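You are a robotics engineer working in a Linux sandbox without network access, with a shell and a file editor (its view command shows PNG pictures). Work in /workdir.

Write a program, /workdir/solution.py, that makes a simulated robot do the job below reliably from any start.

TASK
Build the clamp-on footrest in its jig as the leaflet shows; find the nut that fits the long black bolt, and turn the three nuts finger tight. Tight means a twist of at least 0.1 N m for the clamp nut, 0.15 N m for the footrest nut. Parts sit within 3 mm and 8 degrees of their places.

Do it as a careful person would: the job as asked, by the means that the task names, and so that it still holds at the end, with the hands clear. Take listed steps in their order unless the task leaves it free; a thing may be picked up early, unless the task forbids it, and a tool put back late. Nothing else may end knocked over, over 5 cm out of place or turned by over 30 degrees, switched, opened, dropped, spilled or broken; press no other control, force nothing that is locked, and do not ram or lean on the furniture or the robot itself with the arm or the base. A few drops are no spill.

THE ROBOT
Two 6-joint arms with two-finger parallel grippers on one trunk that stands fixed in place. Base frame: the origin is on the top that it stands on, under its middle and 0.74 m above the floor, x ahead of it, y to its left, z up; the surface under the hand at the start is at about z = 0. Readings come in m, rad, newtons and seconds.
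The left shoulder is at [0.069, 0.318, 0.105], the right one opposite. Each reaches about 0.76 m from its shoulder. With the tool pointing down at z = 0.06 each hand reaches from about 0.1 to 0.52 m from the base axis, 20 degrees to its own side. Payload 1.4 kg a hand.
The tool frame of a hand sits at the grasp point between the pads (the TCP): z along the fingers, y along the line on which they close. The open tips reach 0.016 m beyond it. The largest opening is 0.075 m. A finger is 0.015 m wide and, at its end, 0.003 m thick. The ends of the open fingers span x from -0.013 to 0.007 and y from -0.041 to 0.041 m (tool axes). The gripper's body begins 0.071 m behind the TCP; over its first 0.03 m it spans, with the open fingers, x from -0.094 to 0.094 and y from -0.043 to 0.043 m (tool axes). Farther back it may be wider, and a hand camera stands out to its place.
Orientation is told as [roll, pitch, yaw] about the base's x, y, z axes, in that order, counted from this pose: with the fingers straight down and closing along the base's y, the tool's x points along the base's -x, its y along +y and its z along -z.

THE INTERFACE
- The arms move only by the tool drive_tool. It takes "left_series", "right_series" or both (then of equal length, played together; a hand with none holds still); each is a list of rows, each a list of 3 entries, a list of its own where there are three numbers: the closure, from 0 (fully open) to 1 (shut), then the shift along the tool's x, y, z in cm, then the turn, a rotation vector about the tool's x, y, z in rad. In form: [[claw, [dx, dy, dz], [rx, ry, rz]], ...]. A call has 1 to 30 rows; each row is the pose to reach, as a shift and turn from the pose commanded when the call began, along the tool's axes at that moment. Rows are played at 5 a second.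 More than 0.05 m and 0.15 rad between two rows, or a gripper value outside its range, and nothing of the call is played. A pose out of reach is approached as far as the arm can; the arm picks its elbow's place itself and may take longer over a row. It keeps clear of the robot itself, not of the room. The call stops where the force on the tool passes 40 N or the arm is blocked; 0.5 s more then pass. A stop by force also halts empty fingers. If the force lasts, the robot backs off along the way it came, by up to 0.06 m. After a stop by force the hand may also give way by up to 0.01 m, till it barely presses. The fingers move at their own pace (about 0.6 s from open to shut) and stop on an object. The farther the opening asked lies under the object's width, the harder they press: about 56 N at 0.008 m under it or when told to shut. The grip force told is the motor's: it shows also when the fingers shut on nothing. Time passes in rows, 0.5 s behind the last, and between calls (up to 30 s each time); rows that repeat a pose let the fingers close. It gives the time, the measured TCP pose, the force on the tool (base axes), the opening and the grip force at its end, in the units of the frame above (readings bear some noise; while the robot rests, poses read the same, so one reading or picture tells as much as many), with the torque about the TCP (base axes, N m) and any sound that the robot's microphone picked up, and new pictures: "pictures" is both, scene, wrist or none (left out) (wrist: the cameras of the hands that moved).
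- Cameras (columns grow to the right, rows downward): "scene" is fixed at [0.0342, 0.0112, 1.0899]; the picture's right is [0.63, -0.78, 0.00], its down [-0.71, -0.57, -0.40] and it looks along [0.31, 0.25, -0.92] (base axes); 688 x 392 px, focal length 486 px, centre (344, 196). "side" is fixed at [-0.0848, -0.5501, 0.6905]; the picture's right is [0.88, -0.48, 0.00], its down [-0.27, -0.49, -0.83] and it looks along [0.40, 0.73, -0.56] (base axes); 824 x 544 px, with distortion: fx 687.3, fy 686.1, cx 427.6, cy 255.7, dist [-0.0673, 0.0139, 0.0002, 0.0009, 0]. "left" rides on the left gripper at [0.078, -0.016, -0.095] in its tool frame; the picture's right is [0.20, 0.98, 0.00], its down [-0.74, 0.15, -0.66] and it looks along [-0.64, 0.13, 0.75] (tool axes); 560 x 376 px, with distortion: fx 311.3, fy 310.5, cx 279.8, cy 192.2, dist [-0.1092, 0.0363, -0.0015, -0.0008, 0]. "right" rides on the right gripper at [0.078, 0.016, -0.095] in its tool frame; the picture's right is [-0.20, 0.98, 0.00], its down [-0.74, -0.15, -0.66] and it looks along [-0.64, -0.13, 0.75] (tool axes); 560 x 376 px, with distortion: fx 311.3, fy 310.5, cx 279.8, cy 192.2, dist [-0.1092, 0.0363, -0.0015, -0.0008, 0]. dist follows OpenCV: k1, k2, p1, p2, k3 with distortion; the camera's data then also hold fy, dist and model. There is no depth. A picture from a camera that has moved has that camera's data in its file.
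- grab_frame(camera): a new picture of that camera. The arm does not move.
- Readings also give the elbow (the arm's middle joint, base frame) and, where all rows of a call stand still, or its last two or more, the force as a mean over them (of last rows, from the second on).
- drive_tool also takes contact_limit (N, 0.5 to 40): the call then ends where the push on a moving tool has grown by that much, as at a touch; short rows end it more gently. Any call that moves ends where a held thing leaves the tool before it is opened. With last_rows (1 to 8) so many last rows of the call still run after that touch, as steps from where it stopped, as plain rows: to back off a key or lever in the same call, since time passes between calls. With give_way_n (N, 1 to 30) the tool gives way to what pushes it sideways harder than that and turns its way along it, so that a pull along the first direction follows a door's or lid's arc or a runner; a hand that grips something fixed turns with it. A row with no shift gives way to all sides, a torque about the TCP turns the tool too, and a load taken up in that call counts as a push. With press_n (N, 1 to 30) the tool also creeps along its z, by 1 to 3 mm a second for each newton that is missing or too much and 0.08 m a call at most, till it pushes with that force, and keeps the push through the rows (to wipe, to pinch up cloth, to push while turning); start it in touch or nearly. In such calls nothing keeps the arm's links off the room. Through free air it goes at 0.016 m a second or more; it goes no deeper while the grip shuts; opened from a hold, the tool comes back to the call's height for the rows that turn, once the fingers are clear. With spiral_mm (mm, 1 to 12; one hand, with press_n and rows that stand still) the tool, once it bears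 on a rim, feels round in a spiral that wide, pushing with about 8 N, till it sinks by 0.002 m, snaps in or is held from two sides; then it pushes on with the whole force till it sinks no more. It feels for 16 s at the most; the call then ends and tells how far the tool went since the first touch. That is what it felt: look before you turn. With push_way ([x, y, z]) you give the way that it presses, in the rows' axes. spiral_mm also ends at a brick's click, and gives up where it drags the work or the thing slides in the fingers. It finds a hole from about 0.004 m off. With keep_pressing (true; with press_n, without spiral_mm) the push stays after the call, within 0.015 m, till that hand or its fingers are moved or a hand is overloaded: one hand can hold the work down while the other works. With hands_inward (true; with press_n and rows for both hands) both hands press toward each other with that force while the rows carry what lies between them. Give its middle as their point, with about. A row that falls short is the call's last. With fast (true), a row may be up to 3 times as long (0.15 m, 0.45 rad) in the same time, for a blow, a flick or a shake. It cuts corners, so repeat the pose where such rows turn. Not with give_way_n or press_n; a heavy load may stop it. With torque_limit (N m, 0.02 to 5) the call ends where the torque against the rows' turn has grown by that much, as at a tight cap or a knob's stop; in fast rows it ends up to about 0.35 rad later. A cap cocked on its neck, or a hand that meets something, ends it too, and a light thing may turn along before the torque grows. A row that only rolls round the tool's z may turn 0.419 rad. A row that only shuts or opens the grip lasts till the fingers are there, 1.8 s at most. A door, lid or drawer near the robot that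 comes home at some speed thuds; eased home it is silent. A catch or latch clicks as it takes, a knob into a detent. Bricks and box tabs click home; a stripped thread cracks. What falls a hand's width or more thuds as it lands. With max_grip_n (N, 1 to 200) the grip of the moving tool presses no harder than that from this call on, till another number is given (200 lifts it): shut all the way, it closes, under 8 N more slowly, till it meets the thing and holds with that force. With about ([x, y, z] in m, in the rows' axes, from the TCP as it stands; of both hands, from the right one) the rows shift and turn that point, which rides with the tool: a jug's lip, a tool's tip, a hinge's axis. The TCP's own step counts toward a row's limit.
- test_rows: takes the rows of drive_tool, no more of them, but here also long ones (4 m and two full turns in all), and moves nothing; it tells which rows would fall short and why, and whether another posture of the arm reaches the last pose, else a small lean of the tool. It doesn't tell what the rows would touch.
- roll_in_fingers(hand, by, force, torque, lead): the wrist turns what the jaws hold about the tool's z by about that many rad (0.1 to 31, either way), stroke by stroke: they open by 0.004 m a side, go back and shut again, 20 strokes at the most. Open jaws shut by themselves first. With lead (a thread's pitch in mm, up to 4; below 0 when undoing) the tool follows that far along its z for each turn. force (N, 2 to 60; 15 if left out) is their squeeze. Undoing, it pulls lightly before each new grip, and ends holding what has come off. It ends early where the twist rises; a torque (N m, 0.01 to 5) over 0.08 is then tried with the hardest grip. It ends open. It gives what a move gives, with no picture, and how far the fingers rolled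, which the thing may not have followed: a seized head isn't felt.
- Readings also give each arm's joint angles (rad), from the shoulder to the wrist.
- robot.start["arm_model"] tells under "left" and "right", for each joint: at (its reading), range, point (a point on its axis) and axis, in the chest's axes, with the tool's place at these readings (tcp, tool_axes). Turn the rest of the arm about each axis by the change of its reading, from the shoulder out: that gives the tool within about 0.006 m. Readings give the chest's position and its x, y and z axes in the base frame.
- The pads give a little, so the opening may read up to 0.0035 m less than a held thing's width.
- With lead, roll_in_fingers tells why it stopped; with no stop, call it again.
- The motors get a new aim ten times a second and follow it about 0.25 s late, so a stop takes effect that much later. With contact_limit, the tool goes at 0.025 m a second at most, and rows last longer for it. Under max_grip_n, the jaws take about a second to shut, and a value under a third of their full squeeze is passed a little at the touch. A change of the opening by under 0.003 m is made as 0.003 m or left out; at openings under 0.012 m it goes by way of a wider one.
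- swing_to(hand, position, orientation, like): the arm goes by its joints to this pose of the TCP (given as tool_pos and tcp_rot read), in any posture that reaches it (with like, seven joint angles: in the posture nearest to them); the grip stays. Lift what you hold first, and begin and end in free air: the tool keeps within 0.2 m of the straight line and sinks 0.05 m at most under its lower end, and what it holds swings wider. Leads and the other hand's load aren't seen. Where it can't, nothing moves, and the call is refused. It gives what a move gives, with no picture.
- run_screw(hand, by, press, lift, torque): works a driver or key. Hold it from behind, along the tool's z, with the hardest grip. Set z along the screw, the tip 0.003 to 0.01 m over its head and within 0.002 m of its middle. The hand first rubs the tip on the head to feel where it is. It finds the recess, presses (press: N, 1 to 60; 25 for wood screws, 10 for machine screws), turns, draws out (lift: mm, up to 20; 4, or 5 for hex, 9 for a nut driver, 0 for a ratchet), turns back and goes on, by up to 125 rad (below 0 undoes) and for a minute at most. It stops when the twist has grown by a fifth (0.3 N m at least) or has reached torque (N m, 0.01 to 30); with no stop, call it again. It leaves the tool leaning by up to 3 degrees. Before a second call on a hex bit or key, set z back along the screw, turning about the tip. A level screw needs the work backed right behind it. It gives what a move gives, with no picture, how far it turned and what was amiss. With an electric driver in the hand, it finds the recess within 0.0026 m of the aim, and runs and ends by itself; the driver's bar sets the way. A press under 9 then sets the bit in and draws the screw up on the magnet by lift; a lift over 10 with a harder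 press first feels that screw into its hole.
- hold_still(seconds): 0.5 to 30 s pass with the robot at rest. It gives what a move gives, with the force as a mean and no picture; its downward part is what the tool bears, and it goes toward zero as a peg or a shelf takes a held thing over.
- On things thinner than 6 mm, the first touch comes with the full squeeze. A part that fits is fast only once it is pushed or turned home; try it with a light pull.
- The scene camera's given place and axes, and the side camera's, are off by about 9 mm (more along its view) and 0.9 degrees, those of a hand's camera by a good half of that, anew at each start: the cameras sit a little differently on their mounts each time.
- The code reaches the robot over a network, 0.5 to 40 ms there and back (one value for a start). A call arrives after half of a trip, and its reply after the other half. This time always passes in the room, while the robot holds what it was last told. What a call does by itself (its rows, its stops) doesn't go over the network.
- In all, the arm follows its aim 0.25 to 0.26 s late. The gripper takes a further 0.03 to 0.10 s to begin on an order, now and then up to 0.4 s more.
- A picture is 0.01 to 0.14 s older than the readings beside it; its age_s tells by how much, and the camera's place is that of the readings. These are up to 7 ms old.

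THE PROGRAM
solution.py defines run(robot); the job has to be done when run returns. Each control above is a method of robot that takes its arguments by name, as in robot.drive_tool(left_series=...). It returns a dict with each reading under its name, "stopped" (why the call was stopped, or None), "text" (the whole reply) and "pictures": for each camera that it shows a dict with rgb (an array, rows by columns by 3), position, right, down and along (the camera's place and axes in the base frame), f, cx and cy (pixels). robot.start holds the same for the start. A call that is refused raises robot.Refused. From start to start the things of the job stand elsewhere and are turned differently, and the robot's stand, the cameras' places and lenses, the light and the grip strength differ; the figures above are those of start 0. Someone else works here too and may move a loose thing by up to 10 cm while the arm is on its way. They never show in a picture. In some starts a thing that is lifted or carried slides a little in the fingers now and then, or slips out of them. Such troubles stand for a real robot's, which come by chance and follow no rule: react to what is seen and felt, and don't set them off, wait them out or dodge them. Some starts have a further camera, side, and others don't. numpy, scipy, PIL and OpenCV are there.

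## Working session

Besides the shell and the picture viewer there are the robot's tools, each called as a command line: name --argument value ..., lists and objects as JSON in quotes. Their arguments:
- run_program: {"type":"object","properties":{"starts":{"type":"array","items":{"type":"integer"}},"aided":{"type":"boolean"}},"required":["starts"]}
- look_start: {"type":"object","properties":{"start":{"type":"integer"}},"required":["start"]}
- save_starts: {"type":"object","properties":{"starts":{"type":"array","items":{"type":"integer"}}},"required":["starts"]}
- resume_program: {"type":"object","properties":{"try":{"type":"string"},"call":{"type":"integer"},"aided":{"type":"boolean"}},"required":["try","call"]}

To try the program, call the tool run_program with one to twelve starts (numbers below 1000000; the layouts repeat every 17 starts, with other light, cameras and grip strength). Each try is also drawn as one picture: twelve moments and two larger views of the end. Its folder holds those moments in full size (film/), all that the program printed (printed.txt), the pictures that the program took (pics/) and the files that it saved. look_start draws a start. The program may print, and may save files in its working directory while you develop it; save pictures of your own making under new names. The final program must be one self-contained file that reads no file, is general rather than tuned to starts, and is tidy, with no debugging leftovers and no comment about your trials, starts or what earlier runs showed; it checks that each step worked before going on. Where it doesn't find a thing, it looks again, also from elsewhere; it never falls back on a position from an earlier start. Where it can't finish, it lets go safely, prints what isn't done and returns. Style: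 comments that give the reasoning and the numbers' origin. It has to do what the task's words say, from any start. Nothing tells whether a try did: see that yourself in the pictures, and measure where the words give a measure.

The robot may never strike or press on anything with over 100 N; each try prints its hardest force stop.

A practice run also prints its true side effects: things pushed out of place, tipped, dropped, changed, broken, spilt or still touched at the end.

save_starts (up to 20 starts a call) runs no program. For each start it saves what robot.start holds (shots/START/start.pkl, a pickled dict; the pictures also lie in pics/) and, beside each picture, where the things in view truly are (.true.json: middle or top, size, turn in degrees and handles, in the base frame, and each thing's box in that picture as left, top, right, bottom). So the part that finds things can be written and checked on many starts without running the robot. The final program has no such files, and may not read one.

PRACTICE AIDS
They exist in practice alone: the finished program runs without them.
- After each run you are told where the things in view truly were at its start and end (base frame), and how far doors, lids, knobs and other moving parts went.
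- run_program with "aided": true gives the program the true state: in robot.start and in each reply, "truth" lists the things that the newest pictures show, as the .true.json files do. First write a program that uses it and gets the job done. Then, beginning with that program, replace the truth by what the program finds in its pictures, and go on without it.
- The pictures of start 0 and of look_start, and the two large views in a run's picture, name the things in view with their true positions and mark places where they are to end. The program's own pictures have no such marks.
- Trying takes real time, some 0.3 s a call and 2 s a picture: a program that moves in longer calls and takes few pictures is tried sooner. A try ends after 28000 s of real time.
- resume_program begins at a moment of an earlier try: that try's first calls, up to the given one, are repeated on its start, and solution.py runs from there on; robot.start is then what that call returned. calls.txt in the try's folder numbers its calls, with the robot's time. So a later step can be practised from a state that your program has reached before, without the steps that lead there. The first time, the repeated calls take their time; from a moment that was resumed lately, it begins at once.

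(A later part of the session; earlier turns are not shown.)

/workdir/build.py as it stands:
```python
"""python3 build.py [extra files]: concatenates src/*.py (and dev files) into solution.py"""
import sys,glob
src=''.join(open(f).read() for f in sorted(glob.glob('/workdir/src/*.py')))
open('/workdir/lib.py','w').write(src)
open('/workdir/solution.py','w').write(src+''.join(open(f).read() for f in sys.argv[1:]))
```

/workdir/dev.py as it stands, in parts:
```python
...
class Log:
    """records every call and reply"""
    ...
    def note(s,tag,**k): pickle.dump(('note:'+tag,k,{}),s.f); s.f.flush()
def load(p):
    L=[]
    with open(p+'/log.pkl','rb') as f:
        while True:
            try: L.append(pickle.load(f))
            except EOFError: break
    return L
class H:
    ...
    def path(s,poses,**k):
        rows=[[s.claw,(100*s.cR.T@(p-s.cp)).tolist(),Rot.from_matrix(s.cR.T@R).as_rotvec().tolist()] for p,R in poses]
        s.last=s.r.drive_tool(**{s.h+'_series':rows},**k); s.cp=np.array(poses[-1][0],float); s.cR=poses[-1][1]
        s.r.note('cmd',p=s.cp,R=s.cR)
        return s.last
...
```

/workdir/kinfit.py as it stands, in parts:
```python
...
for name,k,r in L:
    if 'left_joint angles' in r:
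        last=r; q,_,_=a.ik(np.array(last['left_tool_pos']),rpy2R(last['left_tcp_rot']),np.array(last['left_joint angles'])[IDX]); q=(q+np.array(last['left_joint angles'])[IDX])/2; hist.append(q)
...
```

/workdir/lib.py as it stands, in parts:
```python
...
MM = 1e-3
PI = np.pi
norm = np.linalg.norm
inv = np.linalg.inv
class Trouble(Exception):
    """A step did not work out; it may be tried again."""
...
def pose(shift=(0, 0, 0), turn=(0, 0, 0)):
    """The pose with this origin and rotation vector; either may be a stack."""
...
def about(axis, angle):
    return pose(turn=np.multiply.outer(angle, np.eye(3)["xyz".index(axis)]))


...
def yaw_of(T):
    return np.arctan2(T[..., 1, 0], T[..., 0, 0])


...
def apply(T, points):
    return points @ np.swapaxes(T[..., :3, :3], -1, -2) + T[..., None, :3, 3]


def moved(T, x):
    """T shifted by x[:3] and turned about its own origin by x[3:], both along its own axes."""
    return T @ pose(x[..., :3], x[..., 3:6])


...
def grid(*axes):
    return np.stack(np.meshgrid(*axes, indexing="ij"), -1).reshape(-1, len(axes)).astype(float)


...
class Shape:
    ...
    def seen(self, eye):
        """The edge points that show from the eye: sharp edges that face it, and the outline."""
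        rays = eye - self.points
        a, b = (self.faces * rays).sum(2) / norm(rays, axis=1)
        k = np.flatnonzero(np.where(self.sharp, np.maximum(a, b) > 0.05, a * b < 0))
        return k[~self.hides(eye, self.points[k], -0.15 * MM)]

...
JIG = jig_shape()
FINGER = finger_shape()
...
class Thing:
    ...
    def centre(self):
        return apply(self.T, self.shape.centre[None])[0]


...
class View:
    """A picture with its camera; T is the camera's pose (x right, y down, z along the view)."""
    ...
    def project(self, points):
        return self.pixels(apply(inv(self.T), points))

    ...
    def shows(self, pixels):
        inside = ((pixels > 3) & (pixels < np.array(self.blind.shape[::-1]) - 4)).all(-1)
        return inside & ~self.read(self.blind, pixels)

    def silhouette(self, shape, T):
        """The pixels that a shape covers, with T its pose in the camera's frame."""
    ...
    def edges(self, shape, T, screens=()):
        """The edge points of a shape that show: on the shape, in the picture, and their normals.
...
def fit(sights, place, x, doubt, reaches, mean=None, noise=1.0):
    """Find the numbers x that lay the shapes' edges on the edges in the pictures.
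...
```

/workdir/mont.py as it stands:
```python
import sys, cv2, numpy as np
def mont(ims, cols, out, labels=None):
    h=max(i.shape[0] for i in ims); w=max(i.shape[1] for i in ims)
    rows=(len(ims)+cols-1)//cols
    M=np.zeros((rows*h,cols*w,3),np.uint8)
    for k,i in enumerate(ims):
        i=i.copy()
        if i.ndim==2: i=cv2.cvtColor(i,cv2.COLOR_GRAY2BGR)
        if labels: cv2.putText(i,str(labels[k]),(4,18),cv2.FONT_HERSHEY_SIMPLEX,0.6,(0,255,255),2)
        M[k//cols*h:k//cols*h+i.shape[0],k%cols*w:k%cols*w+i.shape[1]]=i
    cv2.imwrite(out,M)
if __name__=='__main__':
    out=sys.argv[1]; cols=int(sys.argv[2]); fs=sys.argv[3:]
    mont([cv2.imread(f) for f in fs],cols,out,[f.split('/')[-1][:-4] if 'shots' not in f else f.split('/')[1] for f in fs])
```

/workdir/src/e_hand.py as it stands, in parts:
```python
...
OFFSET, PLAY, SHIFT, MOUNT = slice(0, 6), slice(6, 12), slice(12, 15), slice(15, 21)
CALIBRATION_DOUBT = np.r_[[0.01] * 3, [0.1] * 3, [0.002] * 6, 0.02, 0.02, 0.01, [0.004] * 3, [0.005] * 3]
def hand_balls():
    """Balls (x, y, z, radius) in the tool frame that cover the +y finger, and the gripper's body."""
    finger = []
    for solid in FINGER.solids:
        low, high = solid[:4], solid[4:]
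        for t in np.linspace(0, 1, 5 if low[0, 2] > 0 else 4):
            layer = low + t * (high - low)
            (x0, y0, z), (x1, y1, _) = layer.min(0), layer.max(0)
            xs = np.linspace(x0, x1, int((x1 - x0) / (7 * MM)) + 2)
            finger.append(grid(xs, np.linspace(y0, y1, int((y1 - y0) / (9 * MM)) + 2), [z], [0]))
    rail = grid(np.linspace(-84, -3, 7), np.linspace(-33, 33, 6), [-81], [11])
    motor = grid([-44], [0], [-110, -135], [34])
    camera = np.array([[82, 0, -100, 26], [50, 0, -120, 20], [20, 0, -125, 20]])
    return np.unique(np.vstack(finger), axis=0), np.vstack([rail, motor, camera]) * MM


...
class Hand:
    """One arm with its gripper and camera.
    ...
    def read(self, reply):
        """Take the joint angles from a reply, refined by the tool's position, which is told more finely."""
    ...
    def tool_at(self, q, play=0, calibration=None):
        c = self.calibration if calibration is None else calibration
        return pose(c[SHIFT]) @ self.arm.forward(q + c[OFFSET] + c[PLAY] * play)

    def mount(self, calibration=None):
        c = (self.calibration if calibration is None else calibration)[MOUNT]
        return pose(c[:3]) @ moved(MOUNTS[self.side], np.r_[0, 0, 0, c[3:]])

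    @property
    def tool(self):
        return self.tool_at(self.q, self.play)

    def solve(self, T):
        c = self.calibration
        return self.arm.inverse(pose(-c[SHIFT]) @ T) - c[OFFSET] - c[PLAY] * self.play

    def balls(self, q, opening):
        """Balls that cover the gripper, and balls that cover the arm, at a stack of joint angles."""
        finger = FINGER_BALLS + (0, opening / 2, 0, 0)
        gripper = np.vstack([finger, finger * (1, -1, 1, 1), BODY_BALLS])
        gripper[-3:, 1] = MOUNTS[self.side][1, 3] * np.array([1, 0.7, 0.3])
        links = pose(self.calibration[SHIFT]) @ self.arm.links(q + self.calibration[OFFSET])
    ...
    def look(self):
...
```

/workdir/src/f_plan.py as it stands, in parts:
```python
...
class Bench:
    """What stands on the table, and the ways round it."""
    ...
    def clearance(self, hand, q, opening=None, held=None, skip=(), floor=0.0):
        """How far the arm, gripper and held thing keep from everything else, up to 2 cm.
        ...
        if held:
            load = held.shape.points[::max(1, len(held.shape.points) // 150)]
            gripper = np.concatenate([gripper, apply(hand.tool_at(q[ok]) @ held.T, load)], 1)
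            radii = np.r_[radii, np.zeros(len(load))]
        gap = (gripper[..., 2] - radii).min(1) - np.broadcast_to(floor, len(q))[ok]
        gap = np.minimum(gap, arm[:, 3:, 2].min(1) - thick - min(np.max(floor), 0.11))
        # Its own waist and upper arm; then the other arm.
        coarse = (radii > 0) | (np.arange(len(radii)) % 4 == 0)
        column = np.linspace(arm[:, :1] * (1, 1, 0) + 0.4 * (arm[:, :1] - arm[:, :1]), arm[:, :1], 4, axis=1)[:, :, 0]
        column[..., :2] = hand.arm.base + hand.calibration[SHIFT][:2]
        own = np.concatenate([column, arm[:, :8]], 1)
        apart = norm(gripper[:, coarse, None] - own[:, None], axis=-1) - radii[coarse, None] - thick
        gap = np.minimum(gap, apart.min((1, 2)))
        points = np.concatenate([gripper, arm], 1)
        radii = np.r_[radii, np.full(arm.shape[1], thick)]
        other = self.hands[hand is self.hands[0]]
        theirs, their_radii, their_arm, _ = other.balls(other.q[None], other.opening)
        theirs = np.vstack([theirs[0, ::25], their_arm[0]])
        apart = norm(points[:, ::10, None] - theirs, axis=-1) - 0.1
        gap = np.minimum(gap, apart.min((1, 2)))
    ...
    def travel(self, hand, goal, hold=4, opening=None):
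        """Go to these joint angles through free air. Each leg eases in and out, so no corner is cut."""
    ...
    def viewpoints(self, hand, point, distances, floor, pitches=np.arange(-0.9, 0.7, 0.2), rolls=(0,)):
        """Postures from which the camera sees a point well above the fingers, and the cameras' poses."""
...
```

```bash
cd /workdir
python3 - <<'E'
import re
s=open('src/e_hand.py').read()
old=s[s.index("    finger = []\n"):s.index("    rail = grid")]
new='''    finger = []
    for solid in FINGER.solids:
        for t in np.linspace(0, 1, 4):
            layer = solid[:4] + t * (solid[4:] - solid[:4])
            (x0, y0, z), (x1, y1, _) = layer.min(0), layer.max(0)
            xs = np.linspace(x0, x1, int((x1 - x0) / (9 * MM)) + 2)
            finger.append(grid(xs, (y0, y1), [z], [0]).round(6))
'''
open('src/e_hand.py','w').write(s.replace(old,new))
s=open('src/f_plan.py').read()
old=s[s.index("        column = np.linspace"):s.index("        apart = norm(gripper[:, coarse")]
new='''        own = np.concatenate([np.broadcast_to(hand.column, (len(arm), 3, 3)), arm[:, :8]], 1)
'''
open('src/f_plan.py','w').write(s.replace(old,new))
s=open('src/e_hand.py').read()
s=s.replace('''    def solve(self, T):''','''    @property
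    def column(self):
        """Points up the waist."""
        return np.c_[np.tile(self.arm.base, (3, 1)), (0.02, 0.06, 0.1)] + self.calibration[SHIFT]

    def solve(self, T):''')
open('src/e_hand.py','w').write(s)
E
cat > src/g_calib.py <<'E'


# ---------------------------------------------------------------------------------- calibration

def blue(rgb):
    """The jig's blue: its share of blue over red is about 0.25, and the table's about -0.3."""
    rgb = cv2.blur(rgb, (3, 3)).astype(float)
    return (rgb[..., 2] - rgb[..., 0]) / (rgb[..., 2] + rgb[..., 0] + 10) > 0.06


def jig_guesses(views):
    """Places on the table where a patch of the plate's size is blue and its surroundings are not."""
    xs, ys = np.arange(0, 0.62, 0.005), np.arange(-0.75, 0.8, 0.005)
    cells = grid(xs, ys, [0.015])
    count = total = 0
    for view in views:
        pixels = view.project(cells)
        count = count + view.shows(pixels)
        total = total + view.shows(pixels) * view.read(blue(view.rgb), pixels)
    share = (total / np.maximum(count, 1)).reshape(len(xs), len(ys))
    score = 2 * ndimage.uniform_filter(share, 25) - 1.5 * ndimage.uniform_filter(share, 41)
    peaks = np.argwhere((score == ndimage.maximum_filter(score, 31)) & (score > 0.25))
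    return [pose((xs[i], ys[j], 0)) for i, j in sorted(peaks, key=lambda p: -score[tuple(p)])]


def tour(hand, q):
    """An order of these postures that always goes to the nearest one next."""
    left, order, at = list(range(len(q))), [], hand.q
    while left:
        order.append(min(left, key=lambda i: norm((q[i] - at) * (2, 1, 1, 1, 1, 1))))
        left.remove(order[-1])
        at = q[order[-1]]
    return order


def views_from(bench, hand, postures):
    views = []
    for i in tour(hand, postures):
        try:
            bench.travel(hand, postures[i], hold=5)
            views.append(hand.look())
        except Trouble as trouble:
            print("a view is left out:", trouble)
    return views


def jig_views(bench, hand, jig, count):
    """Pictures of the jig from postures that differ as much as they can."""
    q, _ = bench.viewpoints(hand, jig[:3, 3] + (0, 0, 0.02), (0.2, 0.25, 0.3, 0.35), bench.floor,
                            rolls=np.arange(-0.6, 0.61, 0.2))
    q = q[bench.clearance(hand, q, floor=bench.floor - 0.01) > 0.015]
    if len(q) < count:
        raise Trouble("the jig cannot be seen from enough sides")
    spread = q * (1, 1, 1, 1, 1.3, 0.6)
    chosen = [norm(spread - spread.mean(0), axis=1).argmin()]
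    while len(chosen) < count:
        chosen.append(norm(spread[:, None] - spread[chosen], axis=2).min(1).argmax())
    return views_from(bench, hand, q[chosen])


def calibrate(hand, views, jig, jig_known):
    """Fit the hand's calibration, and the jig's pose unless it is known, to pictures of the jig."""
    q, play = np.array([view.q for view in views]), np.array([view.play for view in views])

    def place(x):
        cameras = hand.tool_at(q, play, x[:21]) @ hand.mount(x[:21])
        return inv(cameras) @ moved(jig, np.r_[x[21:23], 0, 0, 0, x[23]])

    doubt = np.r_[CALIBRATION_DOUBT, [1e-6] * 3 if jig_known else (0.015, 0.015, 0.3)]
    x = np.r_[hand.calibration, 0, 0, 0]
    if not hand.calibrated:
        # At first the jig shows up to 50 pixels from where it is expected, too far to match edges.
        # So the middles of the blue patches are matched first, and the jig's turn by their overlap.
        patches = []
        for view, T in zip(views, place(x)):
            labels, n = ndimage.label(blue(view.rgb) & ~view.blind)
            near = ndimage.binary_dilation(view.silhouette(JIG, T), iterations=25)
            patches.append(ndimage.binary_fill_holes(labels == 1 + np.bincount(labels[near], minlength=n + 2)[1:].argmax()))
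        middle = np.array([[0, 0, 0.015]])
        for step in range(7):
            if step in (2, 4) and not jig_known:
                def overlap(yaw):
                    masks = [view.silhouette(JIG, T) & ~view.blind for view, T in zip(views, place(np.r_[x[:23], yaw]))]
                    return sum((a & b).sum() / max((a | b).sum(), 1) for a, b in zip(masks, patches))
                best = max(x[23] + (np.arange(-PI, PI, PI / 18) if step == 2 else np.arange(-0.12, 0.13, 0.03)), key=overlap)
                jig, x[23] = jig @ about("z", best), 0
                x[21:23] = about("z", -best)[:2, :2] @ x[21:23]
            masks = [view.silhouette(JIG, T) & ~view.blind for view, T in zip(views, place(x))]
            good = np.array([min(a.sum(), b.sum()) > 1500 for a, b in zip(masks, patches)])
            if good.sum() < 4:
                raise Trouble("no jig here")
            miss = np.array([np.subtract(ndimage.center_of_mass(b), ndimage.center_of_mass(a))[::-1]
                             for a, b, ok in zip(masks, patches, good) if ok]).ravel()
            at = np.array([views[0].pixels(apply(place(x + 1e-6 * e), middle))[good].ravel()
                           for e in np.vstack([np.zeros(24), np.eye(24)])])
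            J = (at[1:] - at[0]).T / 1e-6
            w = 1 / (1 + (miss / (60 if step < 2 else 8)) ** 2) / 4 ** 2
            x += np.linalg.solve(J.T @ (J * w[:, None]) + np.diag(doubt ** -2), J.T @ (w * miss) - x / doubt ** 2)
    # Edges of one picture err together by about 0.3 pixels, so each of some hundreds counts as 5 pixels.
    x, found = fit([(view, JIG, ()) for view in views], place, x, doubt, (10, 8, 6, 5, 4, 3, 2, 2),
                   np.zeros(24), noise=5)
    if found < 0.35:
        raise Trouble("the jig's edges do not fit")
    hand.calibration, hand.calibrated = x[:21], True
    return moved(jig, np.r_[x[21:23], 0, 0, 0, x[23]]), found


def survey(bench, hand, centre, radius, seen):
    """Look over the table round a centre, till it all has been seen well from two sides, as far as it can be."""
    cells = grid(np.arange(-0.03, 0.56, 0.025), np.arange(-0.7, 0.76, 0.025), [0.005])
    cells = cells[norm(cells[:, :2] - centre[:2], axis=1) < radius]
    random = np.random.default_rng(len(seen))
    q = random.uniform(np.maximum(hand.arm.limits[:, 0] + 0.06, (-1.8, -0.8, 0.8, 0.2, 0.7, -3)),
                       np.minimum(hand.arm.limits[:, 1] - 0.06, (1.8, 0.8, 2.4, 3, 2.45, 3)), (30000, 6))
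    tools = hand.tool_at(q)
    keep = (tools[:, 2, 3] > bench.floor + 0.02) & (tools[:, 2, 3] < 0.25) & ((tools @ hand.mount())[:, 2, 2] < -0.45)
    q = q[keep & (tools[:, 0, 3] > 0.05) & (abs(tools[:, 1, 3]) < 0.65)][:900]
    q = q[bench.clearance(hand, q, floor=bench.floor - 0.01) > 0.015]

    def quality(camera):
        """About the pixels per millimetre on each cell, up to 1.2."""
        eye, local = camera[:3, 3], apply(inv(camera), cells)
        rays = cells - eye
        length = norm(rays, axis=1)
        hidden = ~seen[0].shows(seen[0].pixels(local)) | (local[:, 2] < 0)
        for post in [(0, 0)] + [other.arm.base for other in bench.hands]:
            t = np.clip(rays[:, :2] @ (post - eye[:2]) / (rays[:, :2] ** 2).sum(1), 0, 1)
            hidden |= norm(eye[:2] + t[:, None] * rays[:, :2] - post, axis=1) < 0.045
        return np.minimum(0.31 / length * np.sqrt(eye[2] / length), 1.2) * ~hidden

    best = np.sort([np.zeros(len(cells))] * 2 + [quality(view.T) for view in seen], axis=0)[-2:]
    options = np.array([quality(camera) for camera in hand.tool_at(q) @ hand.mount()])
    chosen = []
    while len(chosen) < 16:
        gain = (np.maximum(options - best[1], 0) + 0.6 * np.maximum(np.minimum(options, best[1]) - best[0], 0)).sum(1)
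        gain[chosen] = 0
        if gain.max() < 5:
            break
        chosen.append(gain.argmax())
        best = np.sort([*best, options[chosen[-1]]], axis=0)[-2:]
    return views_from(bench, hand, q[chosen])
E
cat > exp2.py <<'E'

import sys,time; sys.path.insert(0,'/workdir')
import dev
def run(robot):
    robot=dev.Log(robot); hs=[Hand(robot,s) for s in('left','right')]; B=Bench(hs); h=hs[0]
    t=time.process_time()
    G=jig_guesses([View(robot.start['pictures']['scene'])]); print([g[:2,3].round(3) for g in G])
    B.travel(hs[1],np.array([-0.5,-0.3,1.75,1.2,PI/2,0]))
    V=jig_views(B,h,G[0],10); robot.note('jigviews',n=len(V),G=G[0])
    try:
        jig,found=calibrate(h,V,G[0],False); print('jig',jig[:2,3].round(4),yaw_of(jig).round(3),'found',round(found,2),(h.calibration*1000).round(0).astype(int).tolist())
    except Trouble as e: print(e); jig=G[0]
    for v in V: v.T=h.tool_at(v.q,v.play)@h.mount()
    W=survey(B,h,jig[:3,3],0.42,V); print(len(V),len(W),'lag',(h.lag.T*1000).round(0).tolist(),'cpu',time.process_time()-t)
    robot.grab_frame(camera='scene')
E
python3 build.py exp2.py
```

```text
(no output)
```

run_program --starts '[0,15]'

```text
start 0: the program ran to its end; ended at 117 s after 58 calls; force stops 0; side effects: none; picture: runs/006_start0/film.png
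truly, at the start (base frame, m): clamp u-bolt middle [0.233, 0.535, 0.033], turned -90.0 degrees; long black footrest bolt middle [0.169, 0.578, 0.053], turned -84.0 degrees; crash bar tube middle [0.478, 0.577, 0.014], turned 81.0 degrees; clamp saddle middle [0.349, 0.494, 0.007], turned 24.0 degrees; footrest bracket middle [0.251, 0.362, 0.011], turned -84.0 degrees; footrest rubber middle [0.063, 0.438, 0.036], turned 130.0 degrees; footrest washer middle [0.396, 0.224, 0.007], turned -94.0 degrees; clamp nut middle [0.146, 0.361, 0.006], turned -118.0 degrees; clamp nut middle [0.431, 0.28, 0.006], turned 36.0 degrees; footrest nut middle [0.139, 0.217, 0.007], turned -51.0 degrees; leaflet middle [0.607, -0.205, 0.133], turned -90.0 degrees; warning bulb middle [0.223, -0.2, 0.016], turned -90.0 degrees; warning bulb middle [0.223, -0.158, 0.016], turned -90.0 degrees; warning bulb middle [0.223, -0.116, 0.016], turned -90.0 degrees; large bezel middle [0.343, -0.035, 0.007], turned -90.0 degrees; friction plate middle [0.408, -0.585, 0.012], turned -90.0 degrees
truly, at the end (base frame, m): clamp u-bolt middle [0.233, 0.535, 0.033], turned -90.0 degrees; long black footrest bolt middle [0.169, 0.578, 0.053], turned -84.0 degrees; crash bar tube middle [0.478, 0.577, 0.014], turned 81.0 degrees; clamp saddle middle [0.349, 0.494, 0.007], turned 24.0 degrees; footrest bracket middle [0.251, 0.362, 0.011], turned -84.0 degrees; footrest washer middle [0.396, 0.224, 0.007], turned -94.0 degrees; clamp nut middle [0.146, 0.361, 0.006], turned -118.0 degrees; clamp nut middle [0.431, 0.28, 0.006], turned 36.0 degrees; footrest nut middle [0.139, 0.217, 0.007], turned -51.0 degrees; undersize nut middle [0.313, 0.195, 0.007], turned -70.0 degrees; oversize nut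 middle [0.313, 0.255, 0.008], turned -50.0 degrees; small bezel middle [0.338, 0.047, 0.007], turned -90.0 degrees; leaflet middle [0.62, 0.304, 0.133], turned -91.0 degrees; friction plate middle [0.275, -0.585, 0.012], turned -90.0 degrees; fuel gauge middle [0.25, 0.039, 0.013], turned -90.0 degrees; friction plate middle [0.408, -0.585, 0.012], turned -90.0 degrees
[array([0.365, 0.39 ]), array([0.615, 0.175]), array([0.615, 0.18 ]), array([0.615, 0.185]), array([0.615, 0.19 ]), array([0.615, 0.195]), array([0.615, 0.2  ]), array([0.615, 0.205]), array([0.615, 0.21 ])]
jig [0.3591 0.3857] -0.007 found 0.56 [0, 1, -4, 4, -30, 27, -2, 0, 1, 1, 0, 0, 10, 8, -1, 1, -2, 0, -3, -3, -2]
10 16 lag [[-3.0, -4.0, -1.0, -4.0, -3.0, 0.0], [6.0, 13.0, 16.0, 12.0, 14.0, 10.0]] cpu 2.961065418

start 15: the program ran to its end; ended at 120 s after 58 calls; force stops 0; side effects: none; picture: runs/006_start15/film.png
truly, at the start (base frame, m): clamp u-bolt middle [0.183, 0.235, 0.033], turned -90.0 degrees; long black footrest bolt middle [0.117, 0.254, 0.053], turned -91.0 degrees; crash bar tube middle [0.041, 0.116, 0.014], turned 91.0 degrees; clamp saddle middle [0.501, 0.292, 0.007], turned 163.0 degrees; footrest bracket middle [0.186, 0.072, 0.013], turned -95.0 degrees; footrest rubber middle [0.429, 0.26, 0.036], turned -136.0 degrees; footrest washer middle [0.334, -0.09, 0.002], turned -114.0 degrees; clamp nut middle [0.259, -0.176, 0.006], turned 15.0 degrees; clamp nut middle [0.083, 0.004, 0.006], turned 144.0 degrees; footrest nut middle [0.061, -0.147, 0.007], turned -57.0 degrees; large bezel middle [0.293, -0.335, 0.007], turned -90.0 degrees; small bezel middle [0.288, -0.253, 0.007], turned -90.0 degrees; fuel gauge middle [0.2, -0.261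, 0.013], turned -90.0 degrees; speedometer middle [0.2, -0.34, 0.013], turned -90.0 degrees; undersize nut middle [0.263, -0.105, 0.007], turned -70.0 degrees; leaflet middle [0.557, -0.505, 0.133], turned -90.0 degrees
truly, at the end (base frame, m): clamp u-bolt middle [0.183, 0.235, 0.033], turned -90.0 degrees; crash bar tube middle [0.041, 0.116, 0.014], turned 91.0 degrees; clamp saddle middle [0.501, 0.292, 0.007], turned 163.0 degrees; footrest bracket middle [0.186, 0.072, 0.013], turned -95.0 degrees; footrest rubber middle [0.429, 0.26, 0.036], turned -136.0 degrees; footrest washer middle [0.334, -0.09, 0.002], turned -114.0 degrees; clamp nut middle [0.259, -0.176, 0.006], turned 15.0 degrees; clamp nut middle [0.083, 0.004, 0.006], turned 144.0 degrees; footrest nut middle [0.061, -0.147, 0.007], turned -57.0 degrees; fuel gauge middle [0.2, -0.261, 0.013], turned -90.0 degrees; warning bulb middle [0.173, -0.416, 0.016], turned -90.0 degrees; warning bulb middle [0.173, -0.458, 0.016], turned -90.0 degrees; large bezel middle [0.293, -0.335, 0.007], turned -90.0 degrees; undersize nut middle [0.263, -0.105, 0.007], turned -70.0 degrees; speedometer middle [0.2, -0.34, 0.013], turned -90.0 degrees; warning bulb middle [0.173, -0.5, 0.016], turned -90.0 degrees
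[array([0.285, 0.07 ]), array([0.595, 0.105]), array([0.595, 0.11 ]), array([0.595, 0.115]), array([0.595, 0.12 ]), array([0.595, 0.125]), array([0.595, 0.13 ]), array([0.595, 0.135]), array([0.6  , 0.105]), array([0.6 , 0.11]), array([0.6  , 0.115]), array([0.6 , 0.12]), array([0.6  , 0.125]), array([0.6 , 0.13]), array([0.6  , 0.135]), array([0.605, 0.105]), array([0.605, 0.11 ]), array([0.605, 0.115]), array([0.605, 0.12 ]), array([0.605, 0.125]), array([0.605, 0.13 ]), array([0.605, 0.135]), array([0.61 , 0.105]), array([0.61, 0.11]), array([0.61 , 0.115]), array([0.61, 0.12]), array([0.61 , 0.125]), array([0.61, 0.13]), array([0.61 , 0.135]), array([0.615, 0.105]), array([0.615, 0.11 ]), array([0.615, 0.115]), array([0.615, 0.12 ]), array([0.615, 0.125]), array([0.615, 0.13 ]), array([0.615, 0.135])]
jig [0.2921 0.0733] -0.007 found 0.64 [1, 2, -11, -22, 0, 36, -2, -1, 0, 0, 0, -1, -13, -6, -3, 2, 0, 2, 5, 3, 2]
10 16 lag [[-2.0, -13.0, 8.0, -5.0, -4.0, -0.0], [5.0, 16.0, 10.0, 10.0, 15.0, 8.0]] cpu 3.271193937
```

```bash
cd /workdir; cat > offl.py <<'E'
# offline replay helpers
from lib import *
import lib,dev,json,pickle,glob,time,sys
from mont import mont
np.set_printoptions(precision=2,suppress=True,linewidth=200)
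def truth(layout):
    seen={}
    for c in ['scene','side','left','right']:
        for t in json.load(open(f'/workdir/shots/{layout%17}/pics/000_{c}.true.json'))['things']: seen[(t['name'],tuple(t['centre']))]=t
    N={'clamp u-bolt':'U-bolt','long black footrest bolt':'bolt','crash bar tube':'tube','clamp saddle':'saddle','footrest bracket':'bracket','footrest rubber':'rubber','footrest washer':'washer','clamp nut':'clamp nut','footrest nut':'footrest nut'}
    out=[(N[t['name']],np.array(t['centre']),t['yaw'],t['tilt']) for t in seen.values() if t['name'] in N]
    u=[o[1] for o in out if o[0]=='U-bolt'][0]
    out+=[('oversize nut',np.array([u[0]+.08,u[1]-.28,.008]),-50,0),('undersize nut',np.array([u[0]+.08,u[1]-.34,.007]),-70,0)]
    return out,np.array([u[0]+.115,u[1]-.152,0])
class Fake:
    def __init__(s,start): s.start=start
    def grab_frame(s,camera): return s.next
def replay(run):
    """views of the survey runs, calibrated"""
    L=dev.load(run); R=Fake(L[0][2]); hs=[Hand(R,s) for s in('left','right')]; B=Bench(hs); h=hs[0]; V=[]; jig=None
    for n,k,r in L[1:]:
        if 'left_joint angles' in r:
            for g in hs: g.read(r)
        if n=='grab_frame':
            R.next=r
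            if k['camera']=='left': V.append(h.look())
            elif k['camera']=='scene': scene=View(r['pictures']['scene'])
        if n=='note:jigviews':
            jig,found=calibrate(h,V,k['G'],False)
            for v in V: v.T=h.tool_at(v.q,v.play)@h.mount()
    return B,h,V,jig,scene
def bgr(rgb,gam=0.7): return np.clip(255*(rgb[...,::-1]/255.)**gam,0,255).astype(np.uint8)
def overlay(view,things,sc=1,crop=None,col=(0,0,255),gam=0.7):
    im=cv2.resize(bgr(view.rgb,gam),None,fx=sc,fy=sc,interpolation=cv2.INTER_CUBIC); U=[]
    for t in things:
        _,uv,_=view.edges(t.shape,inv(view.T)@t.T); U.append(uv)
        for p in (uv+.5)*sc-.5: cv2.circle(im,(int(round(p[0]*8)),int(round(p[1]*8))),6,col,-1,cv2.LINE_AA,3)
    if crop: x0,y0,x1,y1=[int(v*sc) for v in crop]; im=im[max(y0,0):y1,max(x0,0):x1]
    return im
def zoom(view,things,centre,r,size=240,**k):
    m=view.project(np.array([centre]))[0]; rp=r*view.focal[0]/norm(view.T[:3,3]-centre)
    im=overlay(view,things,size/2/rp,(m[0]-rp,m[1]-rp,m[0]+rp,m[1]+rp),**k)
    return im[:size,:size] if im.size else np.zeros((size,size,3),np.uint8)
E
cat > t.py <<'E'
from offl import *
B,h,V,jig,scene=replay('runs/006_start15')
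mont([cv2.resize(bgr(v.rgb,0.8),None,fx=0.66,fy=0.66,interpolation=cv2.INTER_AREA) for v in V[10:]],4,'v/a.png')
E
python3 t.py
```

```text
(no output)
```

View /workdir/v/a.png

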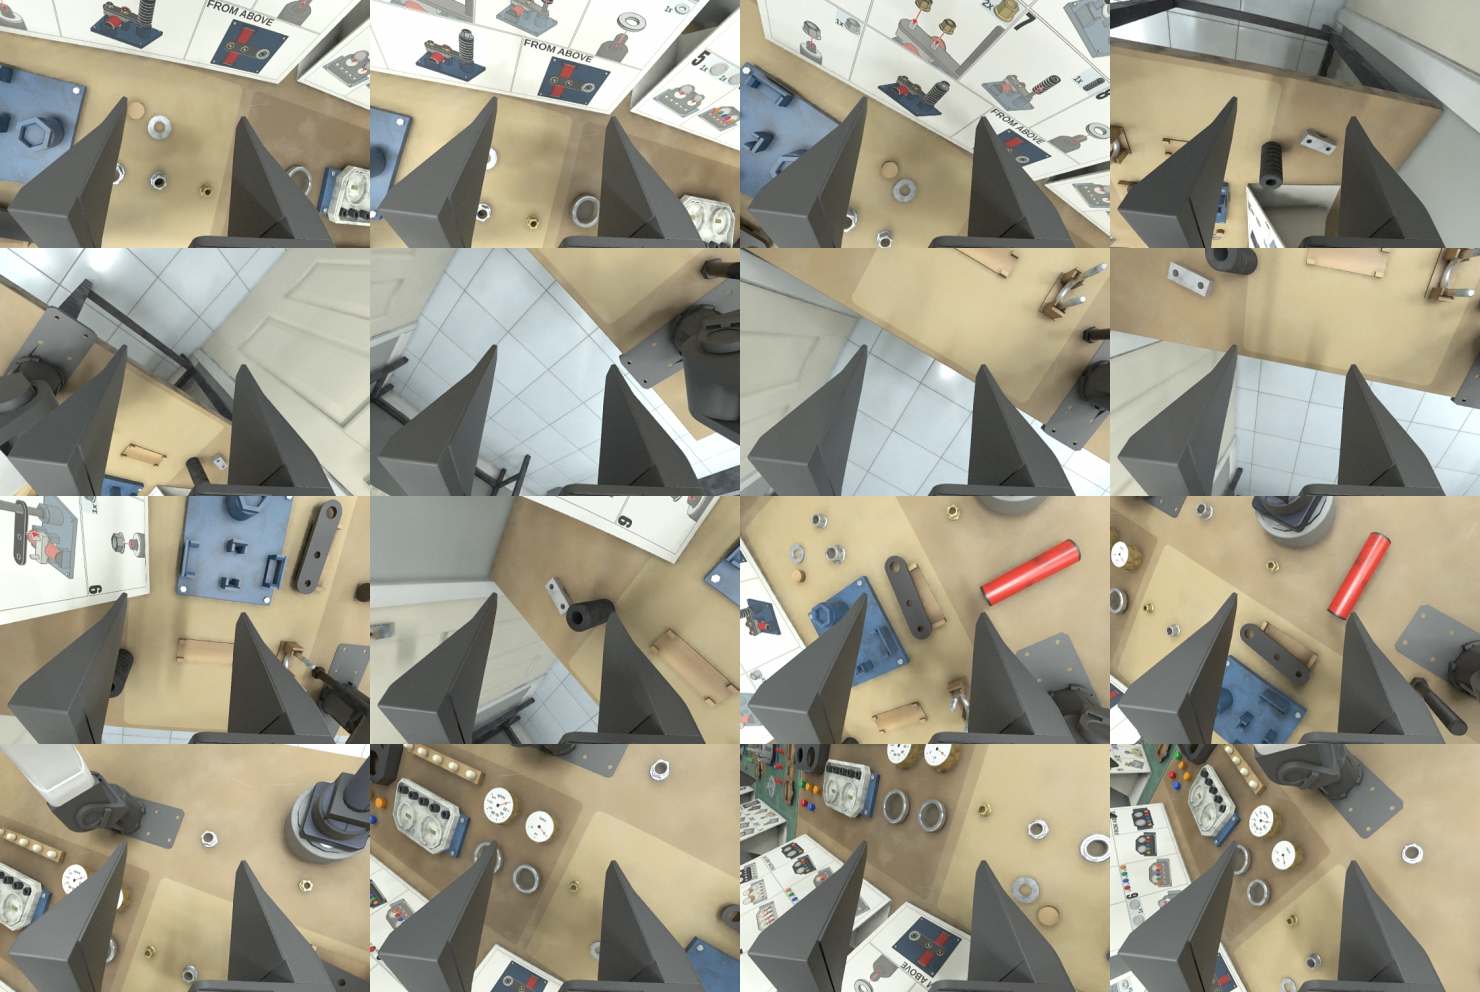

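```bash
cd /workdir; python3 - <<'E'
s=open('src/g_calib.py').read()
old=s[s.index("    score = 2 * ndimage"):s.index("def tour")]
new='''    score = 2 * ndimage.uniform_filter(share, 25, mode="constant") - 1.5 * ndimage.uniform_filter(share, 41)
    score = ndimage.gaussian_filter(score, 1)
    peaks = np.argwhere((score == ndimage.maximum_filter(score, 31)) & (score > 0.25))
    return [pose((xs[i], ys[j], 0)) for i, j in sorted(peaks, key=lambda p: -score[tuple(p)])[:3]]


'''
open('src/g_calib.py','w').write(s.replace(old,new))
E
python3 build.py exp2.py
```

```text
(no output)
```

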